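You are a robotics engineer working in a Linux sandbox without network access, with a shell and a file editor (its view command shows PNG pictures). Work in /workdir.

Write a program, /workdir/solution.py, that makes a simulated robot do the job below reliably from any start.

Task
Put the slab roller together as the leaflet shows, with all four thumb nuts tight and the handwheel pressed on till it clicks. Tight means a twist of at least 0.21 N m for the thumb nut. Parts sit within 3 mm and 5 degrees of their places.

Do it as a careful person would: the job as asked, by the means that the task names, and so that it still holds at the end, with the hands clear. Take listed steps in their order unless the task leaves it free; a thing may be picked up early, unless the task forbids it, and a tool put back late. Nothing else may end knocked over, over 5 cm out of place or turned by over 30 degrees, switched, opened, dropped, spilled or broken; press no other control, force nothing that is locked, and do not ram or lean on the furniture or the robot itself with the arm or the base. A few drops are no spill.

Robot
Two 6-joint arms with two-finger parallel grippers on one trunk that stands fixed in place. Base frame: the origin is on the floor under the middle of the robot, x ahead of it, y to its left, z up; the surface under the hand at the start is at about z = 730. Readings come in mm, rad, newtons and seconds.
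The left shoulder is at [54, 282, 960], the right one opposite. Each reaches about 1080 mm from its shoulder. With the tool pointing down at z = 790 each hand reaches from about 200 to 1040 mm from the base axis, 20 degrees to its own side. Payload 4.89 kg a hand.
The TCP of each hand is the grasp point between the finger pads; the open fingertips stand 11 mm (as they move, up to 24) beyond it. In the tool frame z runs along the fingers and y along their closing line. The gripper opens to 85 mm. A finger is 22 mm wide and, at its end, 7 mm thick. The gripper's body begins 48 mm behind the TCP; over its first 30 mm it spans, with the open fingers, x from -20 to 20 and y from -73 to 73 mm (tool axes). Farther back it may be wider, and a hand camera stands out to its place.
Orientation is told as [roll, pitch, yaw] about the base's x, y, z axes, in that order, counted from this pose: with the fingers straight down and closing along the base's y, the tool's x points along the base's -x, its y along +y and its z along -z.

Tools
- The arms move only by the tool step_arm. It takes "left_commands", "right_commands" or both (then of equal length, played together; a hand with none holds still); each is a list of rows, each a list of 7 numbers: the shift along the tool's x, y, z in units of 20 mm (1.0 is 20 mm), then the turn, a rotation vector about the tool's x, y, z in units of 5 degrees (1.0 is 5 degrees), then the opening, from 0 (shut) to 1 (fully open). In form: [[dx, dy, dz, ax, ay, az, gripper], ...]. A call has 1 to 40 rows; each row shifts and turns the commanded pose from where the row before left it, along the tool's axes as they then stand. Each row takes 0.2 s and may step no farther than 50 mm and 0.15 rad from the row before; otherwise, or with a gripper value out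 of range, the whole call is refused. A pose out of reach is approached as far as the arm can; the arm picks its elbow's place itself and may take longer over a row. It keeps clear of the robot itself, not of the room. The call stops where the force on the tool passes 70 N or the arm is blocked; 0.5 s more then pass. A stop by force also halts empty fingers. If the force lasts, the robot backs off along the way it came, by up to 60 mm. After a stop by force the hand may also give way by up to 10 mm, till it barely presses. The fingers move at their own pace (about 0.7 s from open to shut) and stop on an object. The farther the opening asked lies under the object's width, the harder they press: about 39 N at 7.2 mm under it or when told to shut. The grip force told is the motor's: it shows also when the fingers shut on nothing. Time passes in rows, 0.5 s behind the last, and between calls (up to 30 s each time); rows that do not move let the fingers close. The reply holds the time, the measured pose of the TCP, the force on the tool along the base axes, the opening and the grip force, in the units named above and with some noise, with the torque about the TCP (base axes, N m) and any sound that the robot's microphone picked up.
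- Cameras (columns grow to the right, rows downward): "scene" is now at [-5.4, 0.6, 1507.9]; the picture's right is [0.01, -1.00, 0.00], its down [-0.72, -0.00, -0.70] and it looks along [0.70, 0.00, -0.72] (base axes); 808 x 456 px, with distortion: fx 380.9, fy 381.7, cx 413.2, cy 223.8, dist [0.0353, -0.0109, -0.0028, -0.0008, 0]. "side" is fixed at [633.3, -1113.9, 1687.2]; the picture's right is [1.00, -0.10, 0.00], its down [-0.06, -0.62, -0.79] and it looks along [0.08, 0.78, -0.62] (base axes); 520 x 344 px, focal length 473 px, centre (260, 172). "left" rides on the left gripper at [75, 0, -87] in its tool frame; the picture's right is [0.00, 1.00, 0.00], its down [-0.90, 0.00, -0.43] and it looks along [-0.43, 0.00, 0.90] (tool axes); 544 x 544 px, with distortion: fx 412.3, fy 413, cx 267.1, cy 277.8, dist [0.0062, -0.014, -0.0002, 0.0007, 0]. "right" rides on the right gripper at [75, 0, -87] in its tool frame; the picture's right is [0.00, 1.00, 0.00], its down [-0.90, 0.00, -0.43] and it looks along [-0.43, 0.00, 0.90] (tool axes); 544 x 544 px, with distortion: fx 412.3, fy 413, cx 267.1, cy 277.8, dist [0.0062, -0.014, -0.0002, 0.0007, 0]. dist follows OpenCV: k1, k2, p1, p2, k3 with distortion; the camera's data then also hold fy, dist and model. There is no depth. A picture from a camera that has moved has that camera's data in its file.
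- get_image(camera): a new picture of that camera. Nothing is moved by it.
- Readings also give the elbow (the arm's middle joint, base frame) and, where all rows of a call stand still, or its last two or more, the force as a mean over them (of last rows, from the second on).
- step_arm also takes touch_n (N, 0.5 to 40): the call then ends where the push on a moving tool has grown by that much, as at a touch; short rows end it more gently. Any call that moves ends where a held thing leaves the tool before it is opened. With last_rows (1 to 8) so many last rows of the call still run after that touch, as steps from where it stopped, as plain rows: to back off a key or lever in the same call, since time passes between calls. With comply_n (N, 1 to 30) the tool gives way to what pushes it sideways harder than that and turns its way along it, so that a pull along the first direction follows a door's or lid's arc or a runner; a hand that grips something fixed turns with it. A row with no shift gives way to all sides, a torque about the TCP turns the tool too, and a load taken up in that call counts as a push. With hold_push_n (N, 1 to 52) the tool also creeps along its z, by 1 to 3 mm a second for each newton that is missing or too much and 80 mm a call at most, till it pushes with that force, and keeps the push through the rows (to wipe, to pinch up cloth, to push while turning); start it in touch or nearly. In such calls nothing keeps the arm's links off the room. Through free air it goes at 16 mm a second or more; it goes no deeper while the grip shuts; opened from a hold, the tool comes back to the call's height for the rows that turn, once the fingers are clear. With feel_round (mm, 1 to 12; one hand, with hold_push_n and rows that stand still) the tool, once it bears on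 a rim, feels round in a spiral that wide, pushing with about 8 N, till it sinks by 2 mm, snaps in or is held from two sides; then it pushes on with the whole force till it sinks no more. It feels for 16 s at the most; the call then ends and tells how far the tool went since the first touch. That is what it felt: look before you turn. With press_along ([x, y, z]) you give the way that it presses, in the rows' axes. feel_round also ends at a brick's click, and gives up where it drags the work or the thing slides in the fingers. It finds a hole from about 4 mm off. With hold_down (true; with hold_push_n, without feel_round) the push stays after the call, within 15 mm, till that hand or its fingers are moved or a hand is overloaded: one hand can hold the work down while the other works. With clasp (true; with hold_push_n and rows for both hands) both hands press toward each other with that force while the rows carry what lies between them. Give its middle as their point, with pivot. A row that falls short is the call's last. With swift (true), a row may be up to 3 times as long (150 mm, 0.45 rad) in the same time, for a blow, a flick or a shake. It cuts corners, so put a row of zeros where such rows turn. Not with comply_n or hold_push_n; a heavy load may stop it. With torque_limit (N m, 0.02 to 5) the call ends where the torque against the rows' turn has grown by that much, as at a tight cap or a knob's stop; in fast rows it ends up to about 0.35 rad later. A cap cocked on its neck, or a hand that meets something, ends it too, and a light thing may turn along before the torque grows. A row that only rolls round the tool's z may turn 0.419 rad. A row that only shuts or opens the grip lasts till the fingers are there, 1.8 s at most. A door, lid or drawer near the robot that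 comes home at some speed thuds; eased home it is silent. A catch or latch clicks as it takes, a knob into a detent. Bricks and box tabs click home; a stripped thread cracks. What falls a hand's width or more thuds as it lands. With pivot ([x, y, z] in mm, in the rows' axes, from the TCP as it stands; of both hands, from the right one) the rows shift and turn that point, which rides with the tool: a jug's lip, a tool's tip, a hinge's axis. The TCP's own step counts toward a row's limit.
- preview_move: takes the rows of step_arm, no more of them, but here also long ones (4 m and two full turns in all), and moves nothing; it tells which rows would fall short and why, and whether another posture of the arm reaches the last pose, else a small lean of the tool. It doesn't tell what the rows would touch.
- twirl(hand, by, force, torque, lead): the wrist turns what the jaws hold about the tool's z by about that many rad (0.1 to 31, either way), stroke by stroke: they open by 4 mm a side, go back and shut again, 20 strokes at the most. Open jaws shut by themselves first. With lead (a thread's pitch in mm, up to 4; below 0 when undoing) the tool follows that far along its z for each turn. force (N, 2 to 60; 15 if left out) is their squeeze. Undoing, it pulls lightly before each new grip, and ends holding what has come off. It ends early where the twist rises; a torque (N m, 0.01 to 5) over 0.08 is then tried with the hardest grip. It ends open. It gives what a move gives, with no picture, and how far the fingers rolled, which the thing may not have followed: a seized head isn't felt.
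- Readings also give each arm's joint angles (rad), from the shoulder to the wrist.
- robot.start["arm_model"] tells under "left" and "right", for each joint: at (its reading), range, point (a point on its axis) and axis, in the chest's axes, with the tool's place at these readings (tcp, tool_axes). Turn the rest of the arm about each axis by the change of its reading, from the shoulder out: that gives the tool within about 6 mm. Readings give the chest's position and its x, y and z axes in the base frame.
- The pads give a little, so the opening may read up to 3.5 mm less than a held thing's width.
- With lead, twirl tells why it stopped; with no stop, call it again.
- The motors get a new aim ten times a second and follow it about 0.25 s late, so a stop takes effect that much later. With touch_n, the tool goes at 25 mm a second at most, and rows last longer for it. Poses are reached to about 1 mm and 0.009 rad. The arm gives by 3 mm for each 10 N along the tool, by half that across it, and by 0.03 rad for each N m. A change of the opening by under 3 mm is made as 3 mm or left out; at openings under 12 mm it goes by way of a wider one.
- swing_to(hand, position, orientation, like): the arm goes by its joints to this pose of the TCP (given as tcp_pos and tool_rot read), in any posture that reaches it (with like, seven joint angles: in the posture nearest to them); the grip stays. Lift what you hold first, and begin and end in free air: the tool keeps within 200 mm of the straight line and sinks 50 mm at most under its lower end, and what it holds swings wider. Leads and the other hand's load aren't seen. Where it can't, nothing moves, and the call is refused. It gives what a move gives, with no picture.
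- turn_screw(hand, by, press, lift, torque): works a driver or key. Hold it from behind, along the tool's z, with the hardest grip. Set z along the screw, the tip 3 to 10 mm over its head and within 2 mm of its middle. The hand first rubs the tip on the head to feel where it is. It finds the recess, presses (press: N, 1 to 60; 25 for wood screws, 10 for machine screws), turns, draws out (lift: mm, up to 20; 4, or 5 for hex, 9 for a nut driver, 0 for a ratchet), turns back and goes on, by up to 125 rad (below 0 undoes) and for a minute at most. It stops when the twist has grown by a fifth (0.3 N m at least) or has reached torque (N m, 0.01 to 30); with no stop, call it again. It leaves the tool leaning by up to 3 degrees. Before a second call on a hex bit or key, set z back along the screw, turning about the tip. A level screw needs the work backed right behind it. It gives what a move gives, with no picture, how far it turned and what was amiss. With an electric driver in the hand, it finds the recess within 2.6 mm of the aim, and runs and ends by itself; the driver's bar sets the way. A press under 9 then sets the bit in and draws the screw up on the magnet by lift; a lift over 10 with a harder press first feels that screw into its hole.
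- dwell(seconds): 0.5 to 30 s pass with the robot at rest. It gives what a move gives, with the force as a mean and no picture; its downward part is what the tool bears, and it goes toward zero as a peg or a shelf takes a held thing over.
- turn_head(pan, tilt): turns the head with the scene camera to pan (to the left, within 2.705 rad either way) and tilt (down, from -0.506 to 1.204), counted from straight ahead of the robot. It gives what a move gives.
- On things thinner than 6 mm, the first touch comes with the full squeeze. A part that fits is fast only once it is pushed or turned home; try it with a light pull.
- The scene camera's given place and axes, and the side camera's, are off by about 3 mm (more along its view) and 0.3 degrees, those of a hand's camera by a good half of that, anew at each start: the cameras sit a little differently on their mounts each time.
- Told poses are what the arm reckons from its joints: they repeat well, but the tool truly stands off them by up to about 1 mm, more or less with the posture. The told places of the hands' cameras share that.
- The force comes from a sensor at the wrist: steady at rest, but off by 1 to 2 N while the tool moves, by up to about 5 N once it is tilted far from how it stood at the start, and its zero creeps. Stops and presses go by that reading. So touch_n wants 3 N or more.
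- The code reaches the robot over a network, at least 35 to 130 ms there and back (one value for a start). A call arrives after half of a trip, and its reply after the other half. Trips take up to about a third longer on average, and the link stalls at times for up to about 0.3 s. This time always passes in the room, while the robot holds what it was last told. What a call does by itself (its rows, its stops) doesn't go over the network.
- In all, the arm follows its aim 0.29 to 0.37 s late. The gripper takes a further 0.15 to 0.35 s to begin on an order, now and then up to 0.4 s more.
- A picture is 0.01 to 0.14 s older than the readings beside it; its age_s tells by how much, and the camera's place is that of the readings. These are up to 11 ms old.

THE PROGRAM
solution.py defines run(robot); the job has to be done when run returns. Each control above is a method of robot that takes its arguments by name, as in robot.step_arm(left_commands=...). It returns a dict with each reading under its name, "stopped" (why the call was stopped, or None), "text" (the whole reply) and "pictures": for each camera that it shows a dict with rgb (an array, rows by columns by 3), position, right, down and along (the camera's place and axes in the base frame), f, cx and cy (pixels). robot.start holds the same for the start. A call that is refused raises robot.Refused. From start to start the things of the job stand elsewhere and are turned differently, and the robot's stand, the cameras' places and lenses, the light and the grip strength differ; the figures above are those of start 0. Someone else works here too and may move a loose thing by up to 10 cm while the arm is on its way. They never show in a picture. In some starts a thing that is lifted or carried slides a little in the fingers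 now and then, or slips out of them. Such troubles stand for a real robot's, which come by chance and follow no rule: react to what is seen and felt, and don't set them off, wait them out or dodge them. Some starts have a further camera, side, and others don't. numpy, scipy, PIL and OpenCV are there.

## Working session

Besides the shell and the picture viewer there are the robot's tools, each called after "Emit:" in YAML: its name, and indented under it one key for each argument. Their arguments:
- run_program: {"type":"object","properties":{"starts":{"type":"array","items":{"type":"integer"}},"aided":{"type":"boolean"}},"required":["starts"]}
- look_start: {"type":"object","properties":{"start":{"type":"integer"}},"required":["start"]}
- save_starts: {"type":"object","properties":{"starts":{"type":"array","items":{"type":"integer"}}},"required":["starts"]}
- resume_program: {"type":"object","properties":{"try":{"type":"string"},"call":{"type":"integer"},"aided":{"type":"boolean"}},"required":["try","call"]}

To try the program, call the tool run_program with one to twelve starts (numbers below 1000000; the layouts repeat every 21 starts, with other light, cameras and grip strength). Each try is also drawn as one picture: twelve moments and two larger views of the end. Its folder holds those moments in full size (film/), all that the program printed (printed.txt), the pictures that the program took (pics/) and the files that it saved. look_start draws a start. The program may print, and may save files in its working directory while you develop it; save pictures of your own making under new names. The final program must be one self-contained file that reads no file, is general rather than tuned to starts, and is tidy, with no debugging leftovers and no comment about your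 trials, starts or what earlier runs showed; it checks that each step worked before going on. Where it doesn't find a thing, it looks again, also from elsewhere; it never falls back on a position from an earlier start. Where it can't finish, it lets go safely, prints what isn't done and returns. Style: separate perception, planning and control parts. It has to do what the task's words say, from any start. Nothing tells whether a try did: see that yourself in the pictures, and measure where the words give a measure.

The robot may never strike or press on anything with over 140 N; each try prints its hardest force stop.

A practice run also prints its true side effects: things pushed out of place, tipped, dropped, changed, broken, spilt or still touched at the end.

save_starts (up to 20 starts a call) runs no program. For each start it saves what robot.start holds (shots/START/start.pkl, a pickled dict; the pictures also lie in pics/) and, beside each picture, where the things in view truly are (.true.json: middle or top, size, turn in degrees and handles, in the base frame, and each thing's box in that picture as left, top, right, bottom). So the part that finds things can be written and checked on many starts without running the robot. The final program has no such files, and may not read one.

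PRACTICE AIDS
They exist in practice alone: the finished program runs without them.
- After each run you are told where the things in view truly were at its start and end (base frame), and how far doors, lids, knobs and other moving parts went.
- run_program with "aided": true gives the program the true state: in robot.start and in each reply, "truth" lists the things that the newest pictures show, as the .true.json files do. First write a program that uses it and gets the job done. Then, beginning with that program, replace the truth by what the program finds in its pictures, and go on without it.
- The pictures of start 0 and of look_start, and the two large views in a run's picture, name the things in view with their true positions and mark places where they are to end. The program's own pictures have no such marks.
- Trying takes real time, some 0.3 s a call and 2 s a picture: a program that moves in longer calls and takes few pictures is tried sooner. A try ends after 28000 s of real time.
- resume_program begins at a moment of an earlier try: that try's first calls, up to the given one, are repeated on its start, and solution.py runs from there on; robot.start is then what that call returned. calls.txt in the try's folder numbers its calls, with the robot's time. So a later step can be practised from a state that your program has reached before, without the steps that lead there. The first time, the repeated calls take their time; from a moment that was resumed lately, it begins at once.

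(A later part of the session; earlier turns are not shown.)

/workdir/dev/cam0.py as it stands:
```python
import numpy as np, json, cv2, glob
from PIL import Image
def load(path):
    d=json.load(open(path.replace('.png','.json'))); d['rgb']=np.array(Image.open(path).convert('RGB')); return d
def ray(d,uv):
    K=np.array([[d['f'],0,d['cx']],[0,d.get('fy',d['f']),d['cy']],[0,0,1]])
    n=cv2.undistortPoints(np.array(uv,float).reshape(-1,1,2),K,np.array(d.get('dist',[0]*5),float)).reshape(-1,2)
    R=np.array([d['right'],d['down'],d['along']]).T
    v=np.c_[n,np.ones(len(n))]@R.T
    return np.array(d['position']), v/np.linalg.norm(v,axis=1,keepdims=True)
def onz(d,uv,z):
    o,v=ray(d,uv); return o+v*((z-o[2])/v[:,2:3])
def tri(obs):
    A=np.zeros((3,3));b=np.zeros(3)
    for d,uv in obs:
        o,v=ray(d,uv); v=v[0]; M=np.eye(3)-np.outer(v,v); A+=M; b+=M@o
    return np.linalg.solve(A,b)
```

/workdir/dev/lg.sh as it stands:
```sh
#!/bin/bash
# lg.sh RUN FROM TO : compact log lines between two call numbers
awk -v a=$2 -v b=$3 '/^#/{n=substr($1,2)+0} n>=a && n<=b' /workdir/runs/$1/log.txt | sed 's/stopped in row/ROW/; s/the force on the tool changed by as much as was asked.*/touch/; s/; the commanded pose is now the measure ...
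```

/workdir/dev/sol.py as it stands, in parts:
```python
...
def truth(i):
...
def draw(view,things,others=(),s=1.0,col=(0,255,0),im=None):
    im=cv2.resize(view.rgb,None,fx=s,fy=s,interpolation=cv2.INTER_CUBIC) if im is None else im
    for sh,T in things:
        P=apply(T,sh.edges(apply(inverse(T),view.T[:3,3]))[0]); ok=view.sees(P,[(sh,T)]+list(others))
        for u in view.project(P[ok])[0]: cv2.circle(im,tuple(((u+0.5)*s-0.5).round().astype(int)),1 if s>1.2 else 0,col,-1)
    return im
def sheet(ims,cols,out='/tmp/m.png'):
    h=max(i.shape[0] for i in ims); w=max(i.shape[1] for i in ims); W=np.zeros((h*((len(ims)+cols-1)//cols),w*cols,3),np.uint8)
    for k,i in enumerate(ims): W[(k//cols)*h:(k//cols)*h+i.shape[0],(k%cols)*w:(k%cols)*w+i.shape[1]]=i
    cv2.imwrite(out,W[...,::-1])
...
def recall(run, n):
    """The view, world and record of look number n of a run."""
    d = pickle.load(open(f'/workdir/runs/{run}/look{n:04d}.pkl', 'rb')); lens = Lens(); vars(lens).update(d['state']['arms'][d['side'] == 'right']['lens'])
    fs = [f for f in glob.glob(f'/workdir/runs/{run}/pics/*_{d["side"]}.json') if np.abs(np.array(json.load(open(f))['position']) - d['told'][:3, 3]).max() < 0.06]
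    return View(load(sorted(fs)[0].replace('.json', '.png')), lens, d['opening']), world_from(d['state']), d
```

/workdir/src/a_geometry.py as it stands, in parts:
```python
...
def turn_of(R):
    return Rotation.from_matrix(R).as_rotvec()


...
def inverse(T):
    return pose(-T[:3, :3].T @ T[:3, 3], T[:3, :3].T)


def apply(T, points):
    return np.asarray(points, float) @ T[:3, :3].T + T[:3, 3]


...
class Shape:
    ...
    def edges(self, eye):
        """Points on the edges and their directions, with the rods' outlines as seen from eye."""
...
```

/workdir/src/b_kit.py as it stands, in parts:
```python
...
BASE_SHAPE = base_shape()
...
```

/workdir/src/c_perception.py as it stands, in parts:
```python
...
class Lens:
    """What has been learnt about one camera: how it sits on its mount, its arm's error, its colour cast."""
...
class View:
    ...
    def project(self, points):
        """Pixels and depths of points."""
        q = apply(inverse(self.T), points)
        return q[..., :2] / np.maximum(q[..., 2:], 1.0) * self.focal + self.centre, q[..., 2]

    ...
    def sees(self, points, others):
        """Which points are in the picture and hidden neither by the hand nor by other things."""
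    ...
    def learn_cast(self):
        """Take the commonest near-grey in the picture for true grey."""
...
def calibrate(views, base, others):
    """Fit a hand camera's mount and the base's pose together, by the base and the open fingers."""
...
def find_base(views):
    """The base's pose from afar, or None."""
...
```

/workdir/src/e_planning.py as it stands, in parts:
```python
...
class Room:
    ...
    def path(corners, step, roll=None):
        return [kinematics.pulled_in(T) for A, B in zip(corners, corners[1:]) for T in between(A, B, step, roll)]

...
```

Emit:
run_program:
  starts: [0,11,12,14]

```text
start 0: the program ran to its end; ended at 1291 s after 453 calls; force stops 0; side effects: none; picture: runs/012_start0/film.png
truly, at the start (base frame, mm): lower bearing block middle [667.0, 105.0, 758.0], turned 89.0 degrees; lower bearing block middle [783.0, 123.0, 758.0], turned -90.0 degrees; gap block middle [648.0, 176.0, 767.0], turned -90.0 degrees; gap block middle [572.0, 54.0, 767.0], turned 157.0 degrees; bearing cap middle [885.0, 353.0, 767.0], turned 9.0 degrees; bearing cap middle [783.0, 229.0, 767.0], turned -90.0 degrees; plain roller middle [609.0, -297.0, 764.0], turned 180.0 degrees; driven roller middle [684.0, -317.0, 764.0], turned 180.0 degrees; feed roller middle [614.0, 337.0, 755.0], turned 180.0 degrees; feed roller middle [676.0, 337.0, 755.0], turned 180.0 degrees; feed roller middle [738.0, 337.0, 755.0], turned 180.0 degrees; feed roller middle [800.0, 337.0, 755.0], turned 180.0 degrees; guard bar middle [750.0, -305.0, 748.0], turned -90.0 degrees; thumb nut middle [808.0, -215.0, 750.0], turned 90.0 degrees; thumb nut middle [799.0, -299.0, 750.0], turned 57.0 degrees; thumb nut middle [923.0, 19.0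, 742.0], turned 70.0 degrees
truly, at the end (base frame, mm): lower bearing block middle [758.0, -129.0, 772.0], turned 90.0 degrees; lower bearing block middle [759.0, 55.0, 772.0], turned 90.0 degrees; gap block middle [759.0, 55.0, 813.0], turned -90.0 degrees; gap block middle [758.0, -130.0, 813.0], turned -90.0 degrees; bearing cap middle [758.0, 55.0, 864.0], turned -90.0 degrees; bearing cap middle [758.0, -129.0, 864.0], turned -90.0 degrees; plain roller middle [758.0, -38.0, 787.0], turned 0.0 degrees; driven roller middle [758.0, -59.0, 838.0], turned 0.0 degrees; feed roller middle [614.0, 337.0, 755.0], turned 180.0 degrees; feed roller middle [676.0, 337.0, 755.0], turned 180.0 degrees; feed roller middle [738.0, 337.0, 755.0], turned 180.0 degrees; feed roller middle [800.0, 337.0, 755.0], turned 180.0 degrees; guard bar middle [750.0, -305.0, 748.0], turned -90.0 degrees; thumb nut middle [794.0, -129.0, 887.0], turned 89.0 degrees; thumb nut middle [722.0, -129.0, 887.0], turned -11.0 degrees; thumb nut middle [722.0, 55.0, 887.0], turned 85.0 degrees
Trying again: the thumb nut is not where it was
Trying again: the thumb nut is not where it was
Trying again: the thumb nut is not where it was
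Trying again: the thumb nut is not where it was
Trying again: no hand can take the thumb nut
Trying again: the thumb nut is not where it was
Trying again: the fingers missed the thumb nut
Trying again: the thumb nut is not where it was
Trying again: the thumb nut is not where it was
Trying again: the thumb nut is not where it was
Trying again: no hand can take the thumb nut
Trying again: the thumb nut is not where it was
Trying again: the thumb nut is not where it was
Trying again: the fingers missed the thumb nut
Trying again: the thumb nut is not where it was
Trying again: the thumb nut cannot be taken that way
Trying again: the thumb nut is not where it was
Trying again: no hand can take the thumb nut
Trying again: the thumb nut is not where it was
Stopped: the thumb nut could not be fitted. Not done: thumb nut, feed roller, feed roller, feed roller, feed roller, guard bar, handwheel

start 11: the program ran to its end; ended at 1158 s after 375 calls; force stops 0; side effects: none; picture: runs/012_start11/film.png
truly, at the start (base frame, mm): lower bearing block middle [582.0, 152.0, 758.0], turned 9.0 degrees; lower bearing block middle [783.0, 173.0, 758.0], turned -90.0 degrees; gap block middle [648.0, 226.0, 767.0], turned -90.0 degrees; gap block middle [783.0, 226.0, 767.0], turned -90.0 degrees; bearing cap middle [648.0, 279.0, 767.0], turned -90.0 degrees; bearing cap middle [890.0, 359.0, 767.0], turned 173.0 degrees; plain roller middle [609.0, -247.0, 764.0], turned 180.0 degrees; driven roller middle [684.0, -267.0, 764.0], turned 180.0 degrees; feed roller middle [614.0, 387.0, 755.0], turned 180.0 degrees; feed roller middle [676.0, 387.0, 755.0], turned 180.0 degrees; feed roller middle [738.0, 387.0, 755.0], turned 180.0 degrees; feed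 roller middle [800.0, 387.0, 755.0], turned 180.0 degrees; guard bar middle [750.0, -255.0, 748.0], turned -90.0 degrees; thumb nut middle [928.0, -6.0, 738.0], turned -50.0 degrees; thumb nut middle [924.0, -305.0, 744.0], turned 53.0 degrees; thumb nut middle [805.0, -171.0, 750.0], turned 146.0 degrees
truly, at the end (base frame, mm): lower bearing block middle [758.0, -80.0, 772.0], turned 90.0 degrees; lower bearing block middle [759.0, 105.0, 772.0], turned 90.0 degrees; gap block middle [759.0, -79.0, 813.0], turned -90.0 degrees; gap block middle [759.0, 105.0, 813.0], turned -90.0 degrees; bearing cap middle [759.0, -78.0, 864.0], turned -90.0 degrees; bearing cap middle [758.0, 105.0, 864.0], turned 90.0 degrees; plain roller middle [758.0, 14.0, 787.0], turned 0.0 degrees; driven roller middle [759.0, -7.0, 838.0], turned 180.0 degrees; feed roller middle [614.0, 387.0, 755.0], turned -180.0 degrees; feed roller middle [676.0, 387.0, 755.0], turned -180.0 degrees; feed roller middle [738.0, 387.0, 755.0], turned -180.0 degrees; feed roller middle [800.0, 387.0, 755.0], turned 180.0 degrees; guard bar middle [750.0, -255.0, 748.0], turned -90.0 degrees; thumb nut middle [928.0, -6.0, 738.0], turned -50.0 degrees; thumb nut middle [722.0, 105.0, 887.0], turned 125.0 degrees; thumb nut middle [794.0, -79.0, 887.0], turned 69.0 degrees
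Trying again: the thumb nut is not where it was
Trying again: the thumb nut cannot be taken that way
Trying again: a move was refused: row 1 steps farther than a row can; nothing moved
Trying again: no hand can take the thumb nut
Trying again: no hand can take the thumb nut
Trying again: the thumb nut cannot be taken that way
Trying again: no hand can take the thumb nut
Trying again: no hand can take the thumb nut
Trying again: the thumb nut cannot be taken that way
Trying again: no hand can take the thumb nut
Trying again: no hand can take the thumb nut
Trying again: the thumb nut cannot be taken that way
Trying again: no hand can take the thumb nut
Trying again: no hand can take the thumb nut
Trying again: the thumb nut cannot be taken that way
Trying again: no hand can take the thumb nut
Trying again: the thumb nut cannot be taken that way
Stopped: the thumb nut could not be fitted. Not done: thumb nut, feed roller, feed roller, feed roller, feed roller, guard bar, handwheel

start 12: the program ran to its end; ended at 556 s after 267 calls; force stops 0; side effects: none; picture: runs/012_start12/film.png
truly, at the start (base frame, mm): lower bearing block middle [711.0, 261.0, 758.0], turned 93.0 degrees; lower bearing block middle [825.0, 193.0, 758.0], turned -148.0 degrees; gap block middle [614.0, 241.0, 767.0], turned 6.0 degrees; gap block middle [923.0, 415.0, 767.0], turned -136.0 degrees; bearing cap middle [696.0, 212.0, 767.0], turned 90.0 degrees; bearing cap middle [833.0, 279.0, 767.0], turned -90.0 degrees; plain roller middle [659.0, -247.0, 764.0], turned 180.0 degrees; driven roller middle [734.0, -267.0, 764.0], turned 180.0 degrees; feed roller middle [664.0, 387.0, 755.0], turned 180.0 degrees; feed roller middle [726.0, 387.0, 755.0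], turned 180.0 degrees; feed roller middle [788.0, 387.0, 755.0], turned 180.0 degrees; feed roller middle [850.0, 387.0, 755.0], turned 180.0 degrees; guard bar middle [800.0, -255.0, 748.0], turned -90.0 degrees; thumb nut middle [1005.0, 81.0, 738.0], turned -125.0 degrees; thumb nut middle [923.0, -293.0, 750.0], turned 127.0 degrees; thumb nut middle [993.0, -170.0, 738.0], turned 55.0 degrees
truly, at the end (base frame, mm): lower bearing block middle [808.0, -79.0, 772.0], turned 90.0 degrees; lower bearing block middle [839.0, 202.0, 792.0], turned 30.0 degrees; gap block middle [614.0, 241.0, 767.0], turned 6.0 degrees; gap block middle [923.0, 415.0, 767.0], turned -136.0 degrees; bearing cap middle [696.0, 212.0, 767.0], turned 90.0 degrees; bearing cap middle [833.0, 279.0, 767.0], turned -90.0 degrees; plain roller middle [659.0, -247.0, 764.0], turned -180.0 degrees; driven roller middle [734.0, -267.0, 764.0], turned 180.0 degrees; feed roller middle [664.0, 387.0, 755.0], turned -180.0 degrees; feed roller middle [726.0, 387.0, 755.0], turned -180.0 degrees; feed roller middle [788.0, 387.0, 755.0], turned -180.0 degrees; feed roller middle [850.0, 387.0, 755.0], turned 180.0 degrees; guard bar middle [800.0, -255.0, 748.0], turned -90.0 degrees; thumb nut middle [1005.0, 81.0, 738.0], turned -125.0 degrees; thumb nut middle [923.0, -293.0, 750.0], turned 127.0 degrees; thumb nut middle [993.0, -170.0, 738.0], turned 55.0 degrees
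Trying again: the lower bearing block has left the fingers
Trying again: a move was stopped (stopped in row 5 (left hand): the force on the tool changed by as much as was asked; the commanded pose now lies on the row's line, as far along as the tool got)
Stopped: the lower bearing block could not be fitted. Not done: lower bearing block, plain roller, gap block, gap block, driven roller, bearing cap, bearing cap, thumb nut, thumb nut, thumb nut, thumb nut, feed roller, feed roller, feed roller, feed roller, guard bar, handwheel

start 14: the program ran to its end; ended at 1979 s after 775 calls; force stops 0; side effects: none; picture: runs/012_start14/film.png
truly, at the start (base frame, mm): lower bearing block middle [416.0, 169.0, 758.0], turned -8.0 degrees; lower bearing block middle [633.0, 173.0, 758.0], turned -90.0 degrees; gap block middle [498.0, 226.0, 767.0], turned -90.0 degrees; gap block middle [633.0, 226.0, 767.0], turned -90.0 degrees; bearing cap middle [444.0, 25.0, 767.0], turned 179.0 degrees; bearing cap middle [707.0, 394.0, 767.0], turned 11.0 degrees; plain roller middle [459.0, -247.0, 764.0], turned -180.0 degrees; driven roller middle [534.0, -267.0, 764.0], turned -180.0 degrees; feed roller middle [464.0, 387.0, 755.0], turned -180.0 degrees; feed roller middle [526.0, 387.0, 755.0], turned -180.0 degrees; feed roller middle [588.0, 387.0, 755.0], turned -180.0 degrees; feed roller middle [650.0, 387.0, 755.0], turned -180.0 degrees; guard bar middle [600.0, -255.0, 748.0], turned -90.0 degrees; thumb nut middle [799.0, 5.0, 738.0], turned -27.0 degrees; thumb nut middle [774.0, -275.0, 742.0], turned -26.0 degrees; thumb nut middle [779.0, -188.0, 743.0], turned -90.0 degrees
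truly, at the end (base frame, mm): lower bearing block middle [608.0, 105.0, 772.0], turned -90.0 degrees; lower bearing block middle [609.0, -79.0, 772.0], turned 90.0 degrees; gap block middle [608.0, -78.0, 813.0], turned -90.0 degrees; gap block middle [608.0, 104.0, 813.0], turned -90.0 degrees; bearing cap middle [608.0, -79.0, 864.0], turned 90.0 degrees; bearing cap middle [608.0, 105.0, 864.0], turned 90.0 degrees; plain roller middle [608.0, 13.0, 787.0], turned 0.0 degrees; driven roller middle [608.0, -7.0, 838.0], turned 0.0 degrees; feed roller middle [464.0, 387.0, 755.0], turned -180.0 degrees; feed roller middle [526.0, 387.0, 755.0], turned -180.0 degrees; feed roller middle [588.0, 387.0, 755.0], turned -180.0 degrees; feed roller middle [650.0, 387.0, 755.0], turned -180.0 degrees; guard bar middle [600.0, -255.0, 748.0], turned -90.0 degrees; thumb nut middle [572.0, -79.0, 887.0], turned -43.0 degrees; thumb nut middle [572.0, 105.0, 887.0], turned -55.0 degrees; thumb nut middle [779.0, -188.0, 743.0], turned -90.0 degrees
Trying again: the lower bearing block does not go in
Trying again: the lower bearing block does not go in
Trying again: a move was stopped (stopped in row 3 (left hand): the force on the tool changed by as much as was asked; the commanded pose now lies on the row's line, as far along as the tool got)
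Trying again: the lower bearing block does not go in
Trying again: the lower bearing block does not go in
Trying again: the lower bearing block is not where it was
Trying again: the lower bearing block cannot be taken that way
Trying again: the thumb nut is not where it was
Trying again: the thumb nut is not where it was
Trying again: the thumb nut is not where it was
Trying again: the thumb nut is not where it was
Trying again: the thumb nut is not where it was
Trying again: the thumb nut is not where it was
Trying again: the thumb nut is not where it was
Trying again: the thumb nut is not where it was
Trying again: the thumb nut is not where it was
Trying again: the thumb nut is not where it was
Trying again: the thumb nut is not where it was
Trying again: the thumb nut is not where it was
Stopped: the thumb nut could not be fitted. Not done: thumb nut, feed roller, feed roller, feed roller, feed roller, guard bar, handwheel
```

```bash
cd /workdir; tail -qn1 runs/012_start*/log.txt; grep -n "survey\|find thumb" runs/012_start0/log.txt | head -12 | cut -c1-120; grep -v "^#[0-9]* [0-9]" runs/012_start0/log.txt | grep -v "look \(left\|right\)\|STATE\|base\|review [^t]" | sed -n '/PLAN thumb/,$p' | sed 's/  */ /g' | cut -c1-130 | head -90
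```

```text
calls 453 real 1894 cpu 156
calls 375 real 1720 cpu 144
calls 267 real 667 cpu 108
calls 775 real 2780 cpu 309
31:    find thumb nut 0.63 1.07 [166.61  56.62 -17.71]
32:    find thumb nut 0.73 1.18 [ 172.32 -305.43  -15.44]
33:    find thumb nut 0.85 1.58 [  49.7  -177.94   -5.79]
34:    find thumb nut 0.66 1.55 [  40.94 -261.97   -6.16]
35:    find thumb nut 0.32 0.36 [-244.37   27.34  -18.48]
36:    find thumb nut 0.37 0.7 [-108.45  466.63  -17.8 ]
37:    find thumb nut 0.36 0.55 [-45.89 465.12 -17.71]
38:    find thumb nut 0.36 0.42 [-204.92 -254.38  -18.  ]
39:    find thumb nut 0.36 0.45 [-194.52   81.41  -18.73]
40:    find thumb nut 0.3 0.44 [-203.03 -167.28  -18.12]
41:    survey [758.2  -37.23 755.79] []
337:    find thumb nut 0.61 1.1 [ 167.03 -299.93  -10.75]
PLAN thumb nut seat right c1.3 g0.0 w27.5 take 0.1 l0 o14 put 0.1 l0 s0 from [ 799. -299. 750.] real 372 cpu 32
 close look thumb nut 1.57 [-0.27 0.09 0.45 -0.04 0.02 0. ]
 in hand thumb nut 0.9 [-0.28 -0.03 0.16 -0.17 0.5 0. ]
 left 8.0 aside [-0.23 0.01 8.04]
 at seat thumb nut 8.0 0.96 0.89 [-0.4 0.09 8.19 -0.04 0.14 -0. ]
 at seat thumb nut 0.0 0.84 0.9 [-0.21 0.2 0.44 0.21 -0.6 0.02]
PLAN thumb nut seat right c1.0 g0.0 w27.5 take 0.1 l0 o14 put 0.1 l0 s0 from [ 808. -215. 750.] real 731 cpu 34
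 close look thumb nut 1.59 [-0.28 0.49 0.1 0.02 0.03 -0. ]
 in hand thumb nut 0.96 [ 0.38 0.08 -0.23 0.07 0.17 -0. ]
 left 8.4 aside [-0.42 0.16 8.41]
 at seat thumb nut 8.0 0.96 0.88 [-0.35 0.14 8.31 -0.01 0.32 0. ]
 at seat thumb nut 0.0 0.99 0.91 [-0.48 0.25 0.27 0.01 0.19 0. ]
PLAN thumb nut seat right c2.3 g0.0 w27.5 take 1.3 l16 o14 put 0.1 l0 s0 from [ 930. -343. 740.] real 1086 cpu 36
 close look thumb nut 1.02 [ -4.47 1.22 5.94 1.57 123.36 -12.89]
 close look thumb nut 0.87 [-1.12 0.98 1.58 1.35 -2.9 0.66]
 TROUBLE the thumb nut is not where it was
 find thumb nut 0.61 1.1 [ 167.03 -299.93 -10.75]
 find thumb nut 0.62 1.05 [ 167.59 -303.07 -13.12]
PLAN thumb nut REST right c5.9 g1.0 w27.5 take 0.4 l5 o14 put 3.6 l40 s0 from [ 925. -338. 745.] real 1113 cpu 46
 close look thumb nut 1.04 [ 2.31 -2.54 2.21 -69.47 49.66 -120.46]
 close look thumb nut 0.94 [ 0.43 2.4 -3.43 -8.15 4.14 -10.57]
 TROUBLE the thumb nut is not where it was
 find thumb nut 0.62 1.03 [ 168.83 -304.15 -16.52]
PLAN thumb nut seat right c3.3 g1.0 w27.5 take 1.5 l0 o14 put 0.0 l0 s0 from [ 926. -342. 739.] real 1137 cpu 50
 close look thumb nut 0.94 [ 1.09 0.18 3.86 0.64 -5.47 0.01]
 close look thumb nut 0.94 [ 0.31 7.23 2.66 35.81 -1.86 -0.07]
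 TROUBLE the thumb nut is not where it was
 find thumb nut 0.62 1.02 [ 168.98 -304.47 -12.49]
PLAN thumb nut REST right c16.8 g1.0 w27.5 take 2.0 l9 o14 put 12.9 l60 s2.5 from [ 926. -343. 743.] real 1165 cpu 63
 close look thumb nut 0.94 [ 0.4 -0.95 -2.56 -0.74 -0.82 -0.54]
 close look thumb nut 1.0 [ 2.48 2.03 -2.98 124.02 -109.33 -28.34]
 TROUBLE the thumb nut is not where it was
 find thumb nut 0.59 0.96 [ 168.24 -305.14 -10.15]
 find thumb nut 0.59 0.98 [ 168.58 -303.44 -12.87]
 at seat thumb nut 0.0 0.0 0.0 [0. 0. 0. 0. 0. 0.]
 at seat thumb nut 7.0 0.0 0.0 [0. 0. 7. 0. 0. 0.]
 at seat thumb nut 14.0 0.0 0.0 [ 0. 0. 14. 0. 0. 0.]
 at seat thumb nut 0.0 0.0 0.0 [0. 0. 0. 0. 0. 0.]
 at seat thumb nut 7.0 0.0 0.0 [0. 0. 7. 0. 0. 0.]
 at seat thumb nut 14.0 0.0 0.0 [ 0. 0. 14. 0. 0. 0.]
 TROUBLE no hand can take the thumb nut
 review thumb nut 0.74 3.6
 find thumb nut 0.66 1.09 [164.7 48.52 -12.39]
 find thumb nut 0.61 1.1 [164.94 48.92 -12.52]
 find thumb nut 0.37 0.39 [-32.89 -43.91 13.44]
 find thumb nut 0.31 0.64 [278.26 107.04 -12.98]
 at seat thumb nut 0.0 0.36 0.05 [-0.04 0.2 -2.64 -0.77 1.95 0.1 ]
 at seat thumb nut 7.0 0.2 0.06 [ 0.28 -0.23 6.85 5.25 0.73 -0.03]
 at seat thumb nut 14.0 0.19 0.07 [ 0.19 -0.6 13.49 1.3 -1.66 0. ]
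 at seat thumb nut 0.0 0.26 0.14 [-0.85 0.11 -1.15 1.7 1.9 -0.02]
 at seat thumb nut 7.0 0.25 0.22 [-1.61 0.15 7.15 2.07 -1.72 0.02]
 at seat thumb nut 14.0 0.19 0.27 [-1.1 0.33 16.43 1.75 1.63 -0.03]
PLAN thumb nut REST left c14.7 g1.0 w27.5 take 3.0 l25 o14 put 9.5 l30 s0 from [923. 12. 743.] real 1211 cpu 78
 close look thumb nut 0.71 [ 0.64 0.68 0. -0.35 0.16 0.4 ]
 TROUBLE the thumb nut is not where it was
 find thumb nut 0.67 1.36 [165.6 55.59 -13.92]
 find thumb nut 0.33 0.65 [262.23 256.59 -12.68]
 find thumb nut 0.3 0.56 [271.52 263.82 -17.67]
 at seat thumb nut 0.0 0.28 0.07 [-0.5 -0.22 -0.57 0.42 -0.37 -0.01]
 at seat thumb nut 7.0 0.17 0.04 [ 0.05 -1.2 6.35 -0.29 -1.18 -0. ]
 at seat thumb nut 14.0 0.23 0.1 [ 0.19 -0.92 13.09 -0.34 0.74 -0.03]
 at seat thumb nut 0.0 0.42 0.2 [-0.15 -0.14 -0.81 -0.18 1.11 0.01]
 at seat thumb nut 7.0 0.22 0.24 [-1.91 -0.46 7.67 0.74 -0.01 -0.04]
 at seat thumb nut 14.0 0.2 0.17 [-1.2 -0.39 15.31 2.99 -4.2 0.18]
PLAN thumb nut REST right c10.1 g1.0 w27.5 take 4.0 l30 o9 put 3.8 l40 s0 from [924. 19. 742.] real 1234 cpu 82
 close look thumb nut 1.3 [-1.12 0.12 0.36 -0.54 0.2 0.86]
 close look thumb nut 1.32 [-1.26 -0.07 0.54 -0.54 0.27 0.88]
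PLAN thumb nut seat left c1.8 g0.0 w27.5 take 0.6 l20 o14 put 0.1 l0 s0 from [810. 156. 753.] real 1270 cpu 84
 close look thumb nut 1.58 [ -3.35 0.24 -1.9 0.8 -17.17 -0.28]
 TROUBLE the fingers missed the thumb nut
 review thumb nut 0.22 1.6
 find thumb nut 0.86 1.59 [ 83.06 231.49 -6.15]
 at seat thumb nut 0.0 0.3 0.15 [0.78 0.22 0.07 2.08 1.42 0.01]
 at seat thumb nut 7.0 0.3 0.22 [ 2.2 -1.63 6.25 2.44 -3.9 0.01]
 at seat thumb nut 14.0 0.36 0.24 [ 2.64 0.33 13.39 -1.86 -1.79 0.05]
 at seat thumb nut 0.0 0.29 0.09 [-0.9 -1.36 1.52 1.52 -0.05 0. ]
 at seat thumb nut 7.0 0.44 0.21 [ 0.21 1.68 5.13 -0.1 0.51 -0.01]
 at seat thumb nut 14.0 0.2 0.0 [-0.53 -0.32 14.29 0.47 -0.03 -0. ]
PLAN thumb nut seat left c1.1 g0.0 w27.5 take 0.1 l0 o14 put 0.1 l0 s0 from [842. 194. 750.] real 1295 cpu 86
 close look thumb nut 1.53 [-0.29 0.08 0.45 0.04 -0.03 -0. ]
 in hand thumb nut 0.96 [ 0.21 -0.02 -0.14 0.04 -0.01 -0. ]
 left 7.9 aside [-0.28 0.46 7.87]
 at seat thumb nut 8.0 0.88 0.91 [-0.34 -0.11 8.44 -1.08 0.31 -0. ]
 at seat thumb nut 0.0 0.97 0.89 [-0.34 -0.01 0.82 0.26 0.3 0. ]
 find thumb nut 0.65 1.01 [ 168.62 -300.95 -16.81]
 find thumb nut 0.34 0.48 [-234.13 -315.33 -17.85]
 find thumb nut 0.43 0.62 [308.92 532.44 -18.05]
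 find thumb nut 0.39 0.5 [ 20.41 464.36 -18.09]
 find thumb nut 0.36 0.52 [-43.49 464.64 -17.88]
 find thumb nut 0.4 0.53 [316.32 529.05 -12.54]
```

```bash
cd /workdir/dev; cat > crops.py <<'E'
from sol import *
def looks(run): return sorted(int(f[-8:-4]) for f in glob.glob(f'/workdir/runs/{run}/look*.pkl'))
def crop(view, p, mm=30, size=220, things=(), others=(), gain=None):
    uv, depth = view.project(np.array(p, float)); r = mm * view.focal[0] / depth; s = size / (2 * r)
    M = np.array([[s, 0, size / 2 - s * uv[0]], [0, s, size / 2 - s * uv[1]]]); im = cv2.warpAffine(view.rgb, M, (size, size), flags=cv2.INTER_CUBIC)
    if gain: im = (255 * (im / 255.) ** gain).astype(np.uint8)
    for sh, T in things:
        P = apply(T, sh.edges(apply(inverse(T), view.T[:3, 3]))[0]); ok = view.sees(P, [(sh, T)] + list(others))
        for u in view.project(P[ok])[0]: cv2.circle(im, tuple((M @ np.r_[u, 1]).round().astype(int)), 1, (0, 255, 0), -1)
    return im
def near_looks(run, p, within=200):
    out = []
    for n in looks(run):
        d = pickle.load(open(f'/workdir/runs/{run}/look{n:04d}.pkl', 'rb'))
        q = apply(inverse(d['told']), np.array(p, float))
        if np.linalg.norm(q) < within and q[2] > 0 and np.abs(q[:2] / q[2]).max() < 0.55: out.append(n)
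    return out
def label(im, t): cv2.putText(im, str(t), (3, 14), 0, 0.5, (255, 255, 0), 1); return im
E
cat > /tmp/a.py <<'E'
import sys; sys.path.insert(0,'/workdir/dev')
from crops import *
ims=[]
for run,p in (('012_start0',(926,-341,743)),('012_start0',(923,19,742)),('012_start14',(779,-188,743)),('012_start11',(928,-6,738))):
    ns=near_looks(run,p,230); print(run,ns); row=[label(crop(recall(run,n)[0],p,gain=0.6),n) for n in ns[:5]]
    ims+=row+[np.zeros((220,220,3),np.uint8)]*(5-len(row))
sheet(ims,5)
E
python /tmp/a.py
```

```text
012_start0 [210, 212, 220, 222, 230, 232, 240, 340, 348, 350, 358, 360, 372, 374, 396, 398, 406, 408, 422, 432, 436, 438, 450, 452]
012_start0 [255, 264]
012_start14 [560, 562, 570, 572, 580, 595, 646, 648, 670, 678, 680, 702, 704, 726, 728, 736, 744, 746, 754, 756, 764, 772, 774]
012_start11 [330, 342, 354, 366, 374]
```

View /tmp/m.png

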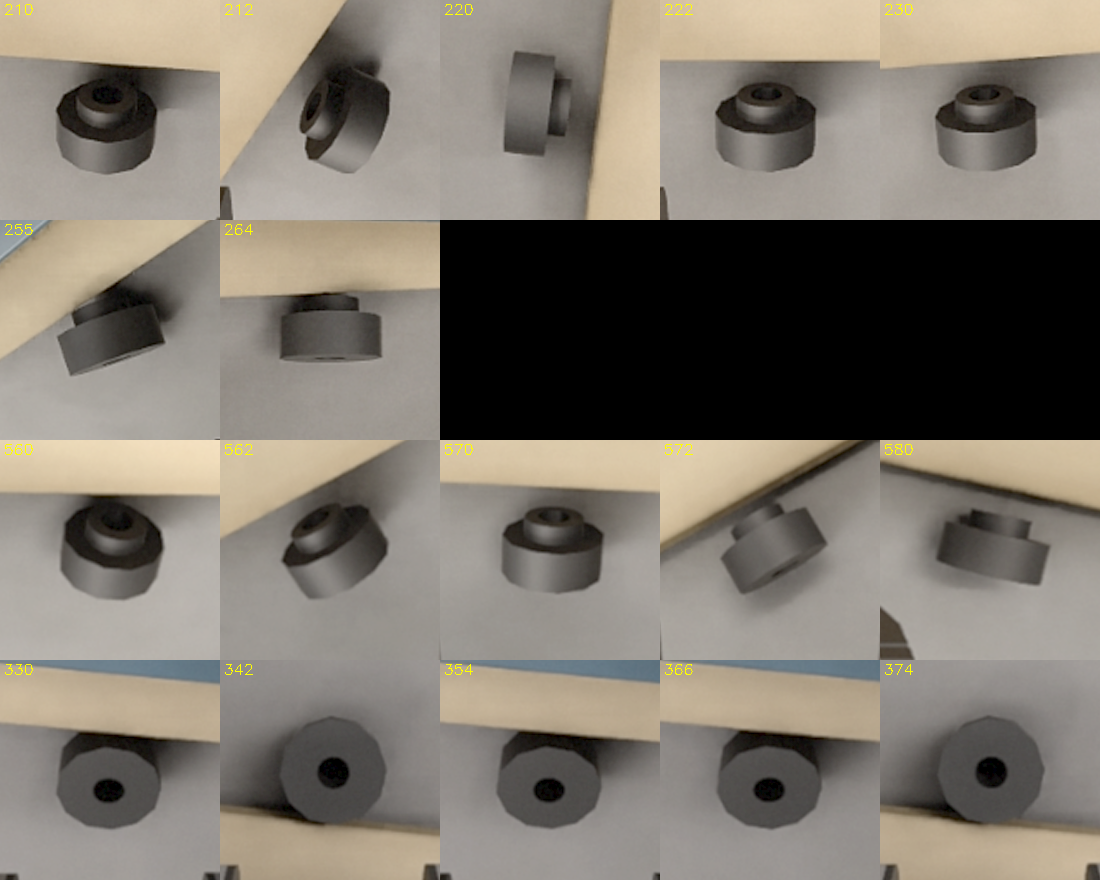

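```bash
cd /workdir; cat > dev/ev.sh <<'E'
#!/bin/bash
# ev.sh RUN FROM TO [width]: events only
awk -v a=$2 -v b=$3 '/^#/{n=substr($1,2)+0} n>=a && n<=b && !/^#/ {print n, $0}' /workdir/runs/$1/log.txt | grep -v "STATE\| review \|at seat .* 0.[0-4][0-9]* [0-9.]* \[\|find .* 0\.[0-7][0-9]* \[" | sed 's/  */ /g; s/\[ /[/g; s/lower bearing block/lower/; s/thumb nut/nut/; s/ real .*//; s/; the commanded.*//; s/the force on the tool changed by as much as was asked/touch/' | cut -c1-${4:-130}
E
chmod +x dev/ev.sh; dev/ev.sh 012_start12 17 140 | head -50; echo; dev/lg.sh 012_start14 17 75 150 | grep -v STATE | head -90
```

```text
20 close look lower 1.4 [0.32 -0.3 0.12 -0.06 0.03 0.04]
26 TROUBLE the lower has left the fingers
31 base 0.89 [-0.04 0.06 -0.01 -0. -0. -0.42]
31 find plain roller 0.45 0.83 [173.51 -24.81 -2.77]
31 find lower 0.82 1.53 [87.81 186.73 1.73]
31 PLAN lower seat left c4.4 g1.1 w22.0 take 0.4 l15 o14 put 2.2 l15 s22 from [711. 263. 759.]
34 close look lower 1.48 [0.05 -0.1 -0.68 -0. 0.14 0.08]
42 in hand lower 0.81 [0.1 0.03 -0.21 -0.25 -0.04 0.09]
42 base 0.93 [0.19 0.1 0.39 -0. -0. 0.1 ]
46 left 23.4 aside [0.11 -0.93 23.37]
49 base 0.87 [-0.47 -0.24 0.21 0. -0. -0.08]
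49 at seat lower 0.0 0.77 0.8 [0.85 0.47 -1.63 0.52 -0.5 0.07]
49 PLAN lower REST left c16.1 g0.0 w22.0 take 1.8 l30 o14 put 13.3 l60 s0 from [896. 201. 759.]
52 close look lower 1.46 [-0.71 0.04 0.35 0.17 -0.15 -0.05]
54 close look lower 1.42 [-0.6 0.11 0.24 -0.14 -0.21 0.03]
64 PLAN lower REST left c10.1 g1.6 w22.0 take 1.2 l30 o14 put 6.5 l60 s0 from [823. 205. 793.]
67 close look lower 1.44 [-0.2 -0.37 0.64 -0.31 -0.04 1.56]
69 close look lower 1.44 [0.22 -0.32 0.35 -0.37 -0.02 0.3 ]
76 TROUBLE a move was stopped (stopped in row 5 (left hand): touch
86 base 0.88 [0.62 -0.24 0.43 0. -0. -0.04]
86 find plain roller 0.73 1.2 [-149.07 -261.33 9.26]
86 PLAN lower REST left c10.2 g0.0 w22.0 take 0.1 l0 o14 put 9.3 l0 s0 from [825. 204. 794.]
89 close look lower 1.49 [-0.1 -0.3 -1.15 0.38 -0.1 -0.12]
91 close look lower 1.38 [-0.14 0.1 -0.22 0.26 -0.12 -0.24]
101 PLAN lower REST left c10.2 g0.0 w22.0 take 0.0 l0 o14 put 9.3 l0 s0 from [898. 205. 794.]
104 close look lower 1.18 [0.46 -0.46 -1.63 0.48 -0.09 0.19]
106 close look lower 1.2 [0.13 0.01 -0.41 0.18 -0.14 0.29]
116 PLAN lower REST left c10.1 g0.0 w22.0 take 0.0 l0 o14 put 9.3 l0 s0 from [838. 204. 793.]
119 close look lower 1.3 [0.46 -1.07 -0.97 -154.54 -89.44 0.03]
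121 close look lower 1.38 [0.11 -1.03 -0.49 0.41 0.01 -0.98]
131 PLAN lower REST left c10.2 g0.0 w22.0 take 0.0 l0 o14 put 9.3 l0 s0 from [898. 204. 793.]
134 close look lower 1.23 [0.45 0.24 -1.09 0.18 -0.16 -0.08]
136 close look lower 1.18 [0.11 0.72 -0. -0.06 -0.19 0.07]

#17 55.5 r [380.1 -540.4 1080.2] e[0.1 -0.4 0.2] r[0.3 -0.1 0.1] F[-1. 0.6 -0.3] o85.1/85 
#18 58.5 l [601. 168.4 888.6] e[0.3 -0. 0. ] r[0.3 0.3 -0. ] F[-0.5 0.9 -0.7] o85.1/85 
#19 60.2 l [601.1 168.7 888.6] e[0.3 0.3 0. ] r[0. 0.1 0.1] F[-0.2 0.7 -0.8] o36.1/36 
#20 look left bias [0.64 -1.17 0.12]
 close look lower bearing block 1.56 [0.38 2.68 1.13 0. 0.22 -0.08]
#21 61.7 l [615.5 179.8 911.5] e[1.1 0.8 -0.2] r[-0.3 0.2 -0.1] F[-0.7 0. -0.1] o36.1/36 
#22 66.7 l [623.5 170.3 811.2] e[0.6 -0.2 -0.5] r[0.1 -0.3 -0.1] F[0. 0.3 -0.3] o36.1/36 {'touch_n': 9} 
#23 67.7 l [623.3 170.4 811.2] e[0.4 -0.1 -0.5] r[0.1 -0.3 -0.1] F[0. 0.5 0.2] o36.1/36 
#24 69.8 l [622.1 170.6 776.6] e[-0.5 -0.2 -0.4] r[0.1 -0.2 -0.1] F[0. -0.6 0.1] o36.1/36 {'touch_n': 6} 
#25 71.1 l [622.3 170.6 776.8] e[-0.1 -0.1 -0.1] r[0.1 0.3 0.1] F[0. 0. 0.2] o22.1/0 
#26 72.7 l [622.1 170.5 801.9] e[-0.3 -0.2 0.1] r[0.1 0.2 -0.1] F[-0.2 -0.1 -1.7] o22.1/0 
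#27 80.1 l [613.7 180.4 951.8] e[-0.1 1.3 -0.1] r[0.1 0.3 -0.1] F[-0.4 0.2 -1.8] o22.1/0 {'touch_n': 9} 
#28 85.4 l [618.4 -77.2 953.1] e[0.9 0.5 1.2] r[-0.4 -0.1 0.3] F[-0.4 1.1 -1.2] o22.1/0 
#29 86.5 l [618.3 -77.6 943.6] e[0.8 0.1 0.8] r[-0.3 -0.1 0.3] F[-0.4 0.1 -0.8] o22.1/0 {'touch_n': 9} 
#30 look left bias [1.12 -1.12 0.35]
 in hand lower bearing block 0.8 [-0.71 -0.21 -1.17 0.47 -0.01 0.27]
 base 0.84 [3.28 -1.49 0.22 0. -0. -0.12]
#31 87.6 l [622. -78.4 933.4] e[0.7 0.7 0.8] r[0.2 0. 0.2] F[0.4 -0.1 -0.6] o22.1/0 
#32 88.5 l [621.6 -79.5 933.1] e[0.6 -0.1 0.9] r[0.3 -0. 0.2] F[0.5 0.3 -1.1] o22.1/0 
#33 89.5 l [621.9 -79.3 932.5] e[0.9 -0.1 0.4] r[-0.2 -0.1 0.3] F[0.2 0.8 -0.9] o22.1/0 
#34 90.4 l [620.7 -78.3 932.1] e[-0.1 0.8 -0.2] r[0. -0.2 -0.2] F[0.1 0.5 -0.9] o22.1/0 
#35 91.3 l [621.9 -79.3 932.8] e[0.7 0.2 0.2] r[0.2 -0.2 0.1] F[0.3 -0.1 -1.3] o22.1/0 
#36 92.5 l [620.9 -79.6 928.8] e[-0.5 -0.2 116.4] r[0.1 -0. 0.1] F[-1.6 -0.1 -0.7] o22.1/0 {'touch_n': 6, 'comply_n': 3} ROW 3 (left hand): touch
 left 138.2 aside [-0.42 -0.48 138.22]
#37 94.2 l [620.8 -80.1 914. ] e[-0.1 -0.5 101.4] r[0. -0.1 -0. ] F[-1.3 -0.6 -0.7] o22.1/0 {'touch_n': 9, 'comply_n': 3} ROW 6 (left hand): touch
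 left 123.4 aside [-0.52 -0.98 123.42]
#38 95.3 l [620.8 -80.1 914. ] e[0. 0. 101.4] r[0. 0. 0.] F[0. -0.9 0.2] o22.1/0 {'touch_n': 9, 'comply_n': 3} ROW 3 (left hand): touch
 left 123.4 aside [-0.52 -0.98 123.42]
#39 96.5 l [621. -80. 941.5] e[0.2 0.1 -0.1] r[0. 0. 0.] F[-0.2 0.3 -0.6] o22.1/0 
#40 97.6 l [621.8 -79.2 966.5] e[0.5 -0.1 -0.1] r[0.2 -0.1 0.2] F[-0.4 -0.1 -1.4] o22.1/0 
#41 99.3 l [621.7 -79.1 941.4] e[0.4 0. -0.2] r[0.2 -0.1 0.2] F[-0.4 0.2 -1.1] o22.1/0 {'touch_n': 9} 
#42 look left bias [0.69 -1.34 0.29]
 in hand lower bearing block 0.81 [0.01 -0.03 0.01 0.19 0.1 -0.03]
 base 0.89 [-0.2 -0.04 0.39 0. -0. 0.02]
#43 100.5 l [620.8 -79.2 932.3] e[-0.4 -0.1 -0.3] r[-0.1 -0.2 -0.4] F[0. 0.8 -1.5] o22.1/0 
#44 102.2 l [620.4 -79.4 914.1] e[-0.7 -0.3 101.2] r[-0.1 -0.1 -0.3] F[-0.1 0.3 0.7] o22.1/0 {'touch_n': 6, 'comply_n': 3} ROW 6 (left hand): touch
 left 123.5 aside [-0.82 -0.29 123.47]
#45 103.3 l [620.4 -79.4 914.1] e[0. 0. 101.5] r[0. 0. 0.] F[-0.2 0.3 1.4] o22.1/0 {'touch_n': 9, 'comply_n': 3} ROW 3 (left hand): touch
 left 123.5 aside [-0.82 -0.29 123.47]
#46 104.4 l [620.4 -79.4 914.1] e[0. 0. 101.5] r[0. 0. 0.] F[0.3 0.3 0.8] o22.1/0 {'touch_n': 9, 'comply_n': 3} ROW 3 (left hand): touch
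 left 123.5 aside [-0.82 -0.29 123.47]
#47 105.5 l [620.5 -79.6 941. ] e[0.1 -0.2 -0.6] r[0. 0. 0.] F[-0.4 0.2 -1.7] o22.1/0 
#48 106.7 l [621.6 -78.7 965.9] e[0.4 0.4 -0.5] r[-0.2 0.1 0.2] F[-0.2 -0.3 -1.1] o22.1/0 
#49 108.4 l [621.3 -78.8 941.5] e[0.1 0.3 -0.1] r[-0.2 0.1 0.2] F[-0.4 0. -1.1] o22.1/0 {'touch_n': 9} 
#50 look left bias [1.26 -1.05 0.27]
 in hand lower bearing block 0.77 [-0.02 -0.01 0.01 0.06 -0.1 -0.03]
 base 0.9 [0.14 0.01 0.45 0. -0. 0.01]
#51 109.5 l [621.1 -79.1 933. ] e[-0.3 -0. 0.3] r[-0.1 -0.1 -0.2] F[-0.3 0.3 -0.8] o22.1/0 
#52 111.3 l [621. -79.3 914. ] e[-0.3 -0.2 101.6] r[-0.1 -0.2 -0.3] F[-1. 0.3 0.8] o22.1/0 {'touch_n': 6, 'comply_n': 3} ROW 6 (left hand): touch
 left 123.3 aside [-0.38 -0.22 123.33]
#53 112.4 l [621. -79.3 914. ] e[0. 0. 101.3] r[0. 0. 0.] F[-1.2 0.4 1.8] o22.1/0 {'touch_n': 9, 'comply_n': 3} ROW 3 (left hand): touch
 left 123.3 aside [-0.38 -0.22 123.33]
#54 113.5 l [621. -79.3 914. ] e[0. 0. 101.3] r[0. 0. 0.] F[-0.3 0.1 1.1] o22.1/0 {'touch_n': 9, 'comply_n': 3} ROW 3 (left hand): touch
 left 123.3 aside [-0.38 -0.22 123.33]
#55 114.6 l [620.8 -79.5 940.9] e[-0.2 -0.2 -0.8] r[0. 0. 0.] F[0.2 -0.5 -2.3] o22.1/0 
 TROUBLE the lower bearing block does not go in
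#56 120.2 l [615.1 179.5 946.6] e[0.6 0.2 -0.1] r[-0.1 -0. -0. ] F[-0.3 -0.8 -1.6] o22.1/0 
#57 127.2 l [622.8 170.4 796. ] e[-0.1 -0.4 -0.7] r[-0.1 -0. -0.1] F[-0.4 -0.1 -1. ] o22.1/0 {'touch_n': 9} 
#58 129.2 l [622.9 170.7 777.2] e[0. 0. 1.7] r[-0.1 0.1 -0.1] F[0.1 -0.1 0. ] o22.1/0 {'touch_n': 4} ROW 5 (left hand): touch
#59 130.5 l [622.9 170.7 777.2] e[0. 0. 0.] r[-0.1 0.1 -0.1] F[0. 0.1 0. ] o36.4/36 
#60 132.3 l [622.9 170.3 844.8] e[-0.1 -0.1 -0.4] r[-0.1 0.1 -0.1] F[-0.2 0.2 -0.6] o36.4/36 
#61 135.1 l [552.3 -120.4 1012.4] e[0.8 -0.9 -0.7] r[0.2 -0.1 0.1] F[-0.1 0.4 0.1] o36.4/36 
#62 136.6 l [552.2 -120.4 1012.4] e[0.4 -0.6 -0.5] r[0.1 -0.1 -0. ] F[-0.2 0.6 -0.2] o84.8/85 
#63 look left bias [1.1 -1.04 0.5 ]
#64 140.1 l [593.7 -4.4 1012.8] e[0.3 -0. -0.3] r[0.1 0. 0.1] F[-0.9 0.6 -0.6] o84.8/85 
#65 look left bias [1.08 -1. 0.36]
 base 0.43 [-2.47 -1.63 -1.78 0. -0. 0.2 ]
 review driven roller 1.36 6.3
 review bearing cap 1.29 2.5
 review thumb nut 1.17 2.4
 review thumb nut 1.26 15.4
 review thumb nut 1.06 6.5
 review thumb nut 1.19 2.2
 review guard bar 1.4 3.9
 find gap block 0.33 0.42 [-118.75 45.74 50.05]
 find gap block 0.34 0.36 [-118.62 40.81 51.39]
 find lower bearing block 0.31 0.45 [-209.18 -203.13 2.14]
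 find lower bearing block 0.3 0.33 [-208.74 11.72 0.75]
 find lower bearing block 0.35 0.35 [-208.72 11.77 0.69]
 find lower bearing block 0.33 0.6 [-217.88 -233.1 -14.67]
 find lower bearing block 0.32 0.74 [-216.26 -252.71 -15.11]
 find lower bearing block 0.37 0.4 [-213.52 7.63 -3.66]
 at seat lower bearing block 0.0 0.2 0.02 [-0.89 -1.02 0.31 -0.81 -1.57 2.23]
 at seat lower bearing block 7.0 0.23 0.02 [-0.6 -0.16 9.04 3.17 -5.51 2.82]
 at seat lower bearing block 14.0 0.22 0.03 [1.38 0.35 14.83 3.03 -4.94 -0.24]
 at seat lower bearing block 21.0 0.25 0.04 [1.01 -0.2 20.54 0.57 -0.57 -0.64]
 at seat lower bearing block 28.0 0.25 0.03 [-0.6 -1.47 30.59 3.62 -1.95 0.91]
 at seat lower bearing block 35.0 0.29 0.03 [-0.68 -1.25 33.88 0.29 -1.16 0.61]
 at seat lower bearing block 42.0 0.24 0.02 [-2.02 0.01 41.78 -0.22 0.17 3.13]
 at seat lower bearing block 49.0 0.23 0.04 [-1.34 0.59 49.95 2.79 -0.6 2.07]
```

```bash
cd /workdir/dev; grep -h "survey" ../runs/012_*/log.txt; cat > t_cal.py <<'E'
from crops import *
def survey_views(run):
    V={'left':[],'right':[]}; L={k:Lens() for k in V}
    for n in looks(run)[:6]:
        v,W,d=recall(run,n); v.lens=L[d['side']]; V[d['side']].append(v)
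    for k in V: V[k][0].learn_cast()
    return V,W
if __name__=='__main__':
  ims=[]
  for run in sys.argv[1:]:
    V,W=survey_views(run); tr,b=truth(int(run.split('start')[1])%21)
    print(run,'rough',(W.base[:3,3]-b).round(1))
    for k in V:
        B0=find_base(V[k]); B,sh=calibrate(V[k],B0 if B0 is not None else W.base,[]); m=V[k][0].lens.mount
        print('  ',k,None if B0 is None else (B0[:3,3]-b).round(1),(B[:3,3]-b).round(1),(turn_of(B[:3,:3])*57.3).round(2),'share %.2f'%sh,'mount',m[:3,3].round(1),(turn_of(m[:3,:3])*57.3).round(2))
        ims+=[draw(v,[(BASE_SHAPE,B)]) for v in V[k]]
  sheet(ims[-6:],3)
E
python t_cal.py 012_start0 012_start11 012_start12 012_start14
```

```text
    survey [758.2  -37.23 755.79] []
    survey [759.2   12.76 755.7 ] []
    survey [808.62  14.7  757.03] ['plain roller']
    survey [606.88  14.37 755.35] ['lower bearing block', 'gap block']
012_start0 rough [4.9 0.4 1.1]
   left [ 0.6 -0.  -3.5] [-0.4 -0.4 -0.4] [-0.05 -0.11 -0.02] share 0.93 mount [-2.   0.7 -3.9] [-0.02  0.15 -0.05]
   right [1.8 0.3 2.2] [ 0.8  0.6 -0. ] [-0.03 -0.08 -0.14] share 0.88 mount [ 0.9 -1.6  0.6] [-0.01 -0.01  0.08]
012_start11 rough [ 8.9 -1.   3. ]
   left [0.9 0.  0.6] [ 1.2 -0.7 -0.5] [-0.12 -0.2   0.04] share 0.92 mount [ 0.5 -0.2 -1.8] [0.   0.08 0.1 ]
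   right [ 1.8  1.4 -0.4] [ 1.2  0.8 -0.1] [-0.01 -0.15 -0.1 ] share 0.85 mount [ 0.4 -1.2 -0.1] [-0.05  0.05  0.23]
012_start12 rough [ 6.  12.4 -0.8]
   left [-0.8  0.5 -1. ] [ 0.5  0.3 -0.1] [-0.05 -0.18 -0.04] share 0.90 mount [ 0.6  0.6 -0.7] [-0.    0.08 -0.14]
   right None [0.7 3.7 2.2] [ 0.3  -0.32  0.87] share 0.69 mount [-0.8 -1.4 -2.2] [-0.73  0.68 -0.67]
012_start14 rough [ 6.9  6.8 -0.2]
   left None [-2.8  2.6 -1.2] [0.58 0.28 0.01] share 0.69 mount [0.2 1.7 2. ] [ 0.57 -0.08 -0.22]
   right [ 3.5 -0.2 -1.6] [ 0.6  0.7 -0.1] [-0.01 -0.09  0.01] share 0.87 mount [ 0.6  0.3 -4.2] [ 0.01  0.2  -0.2 ]
```

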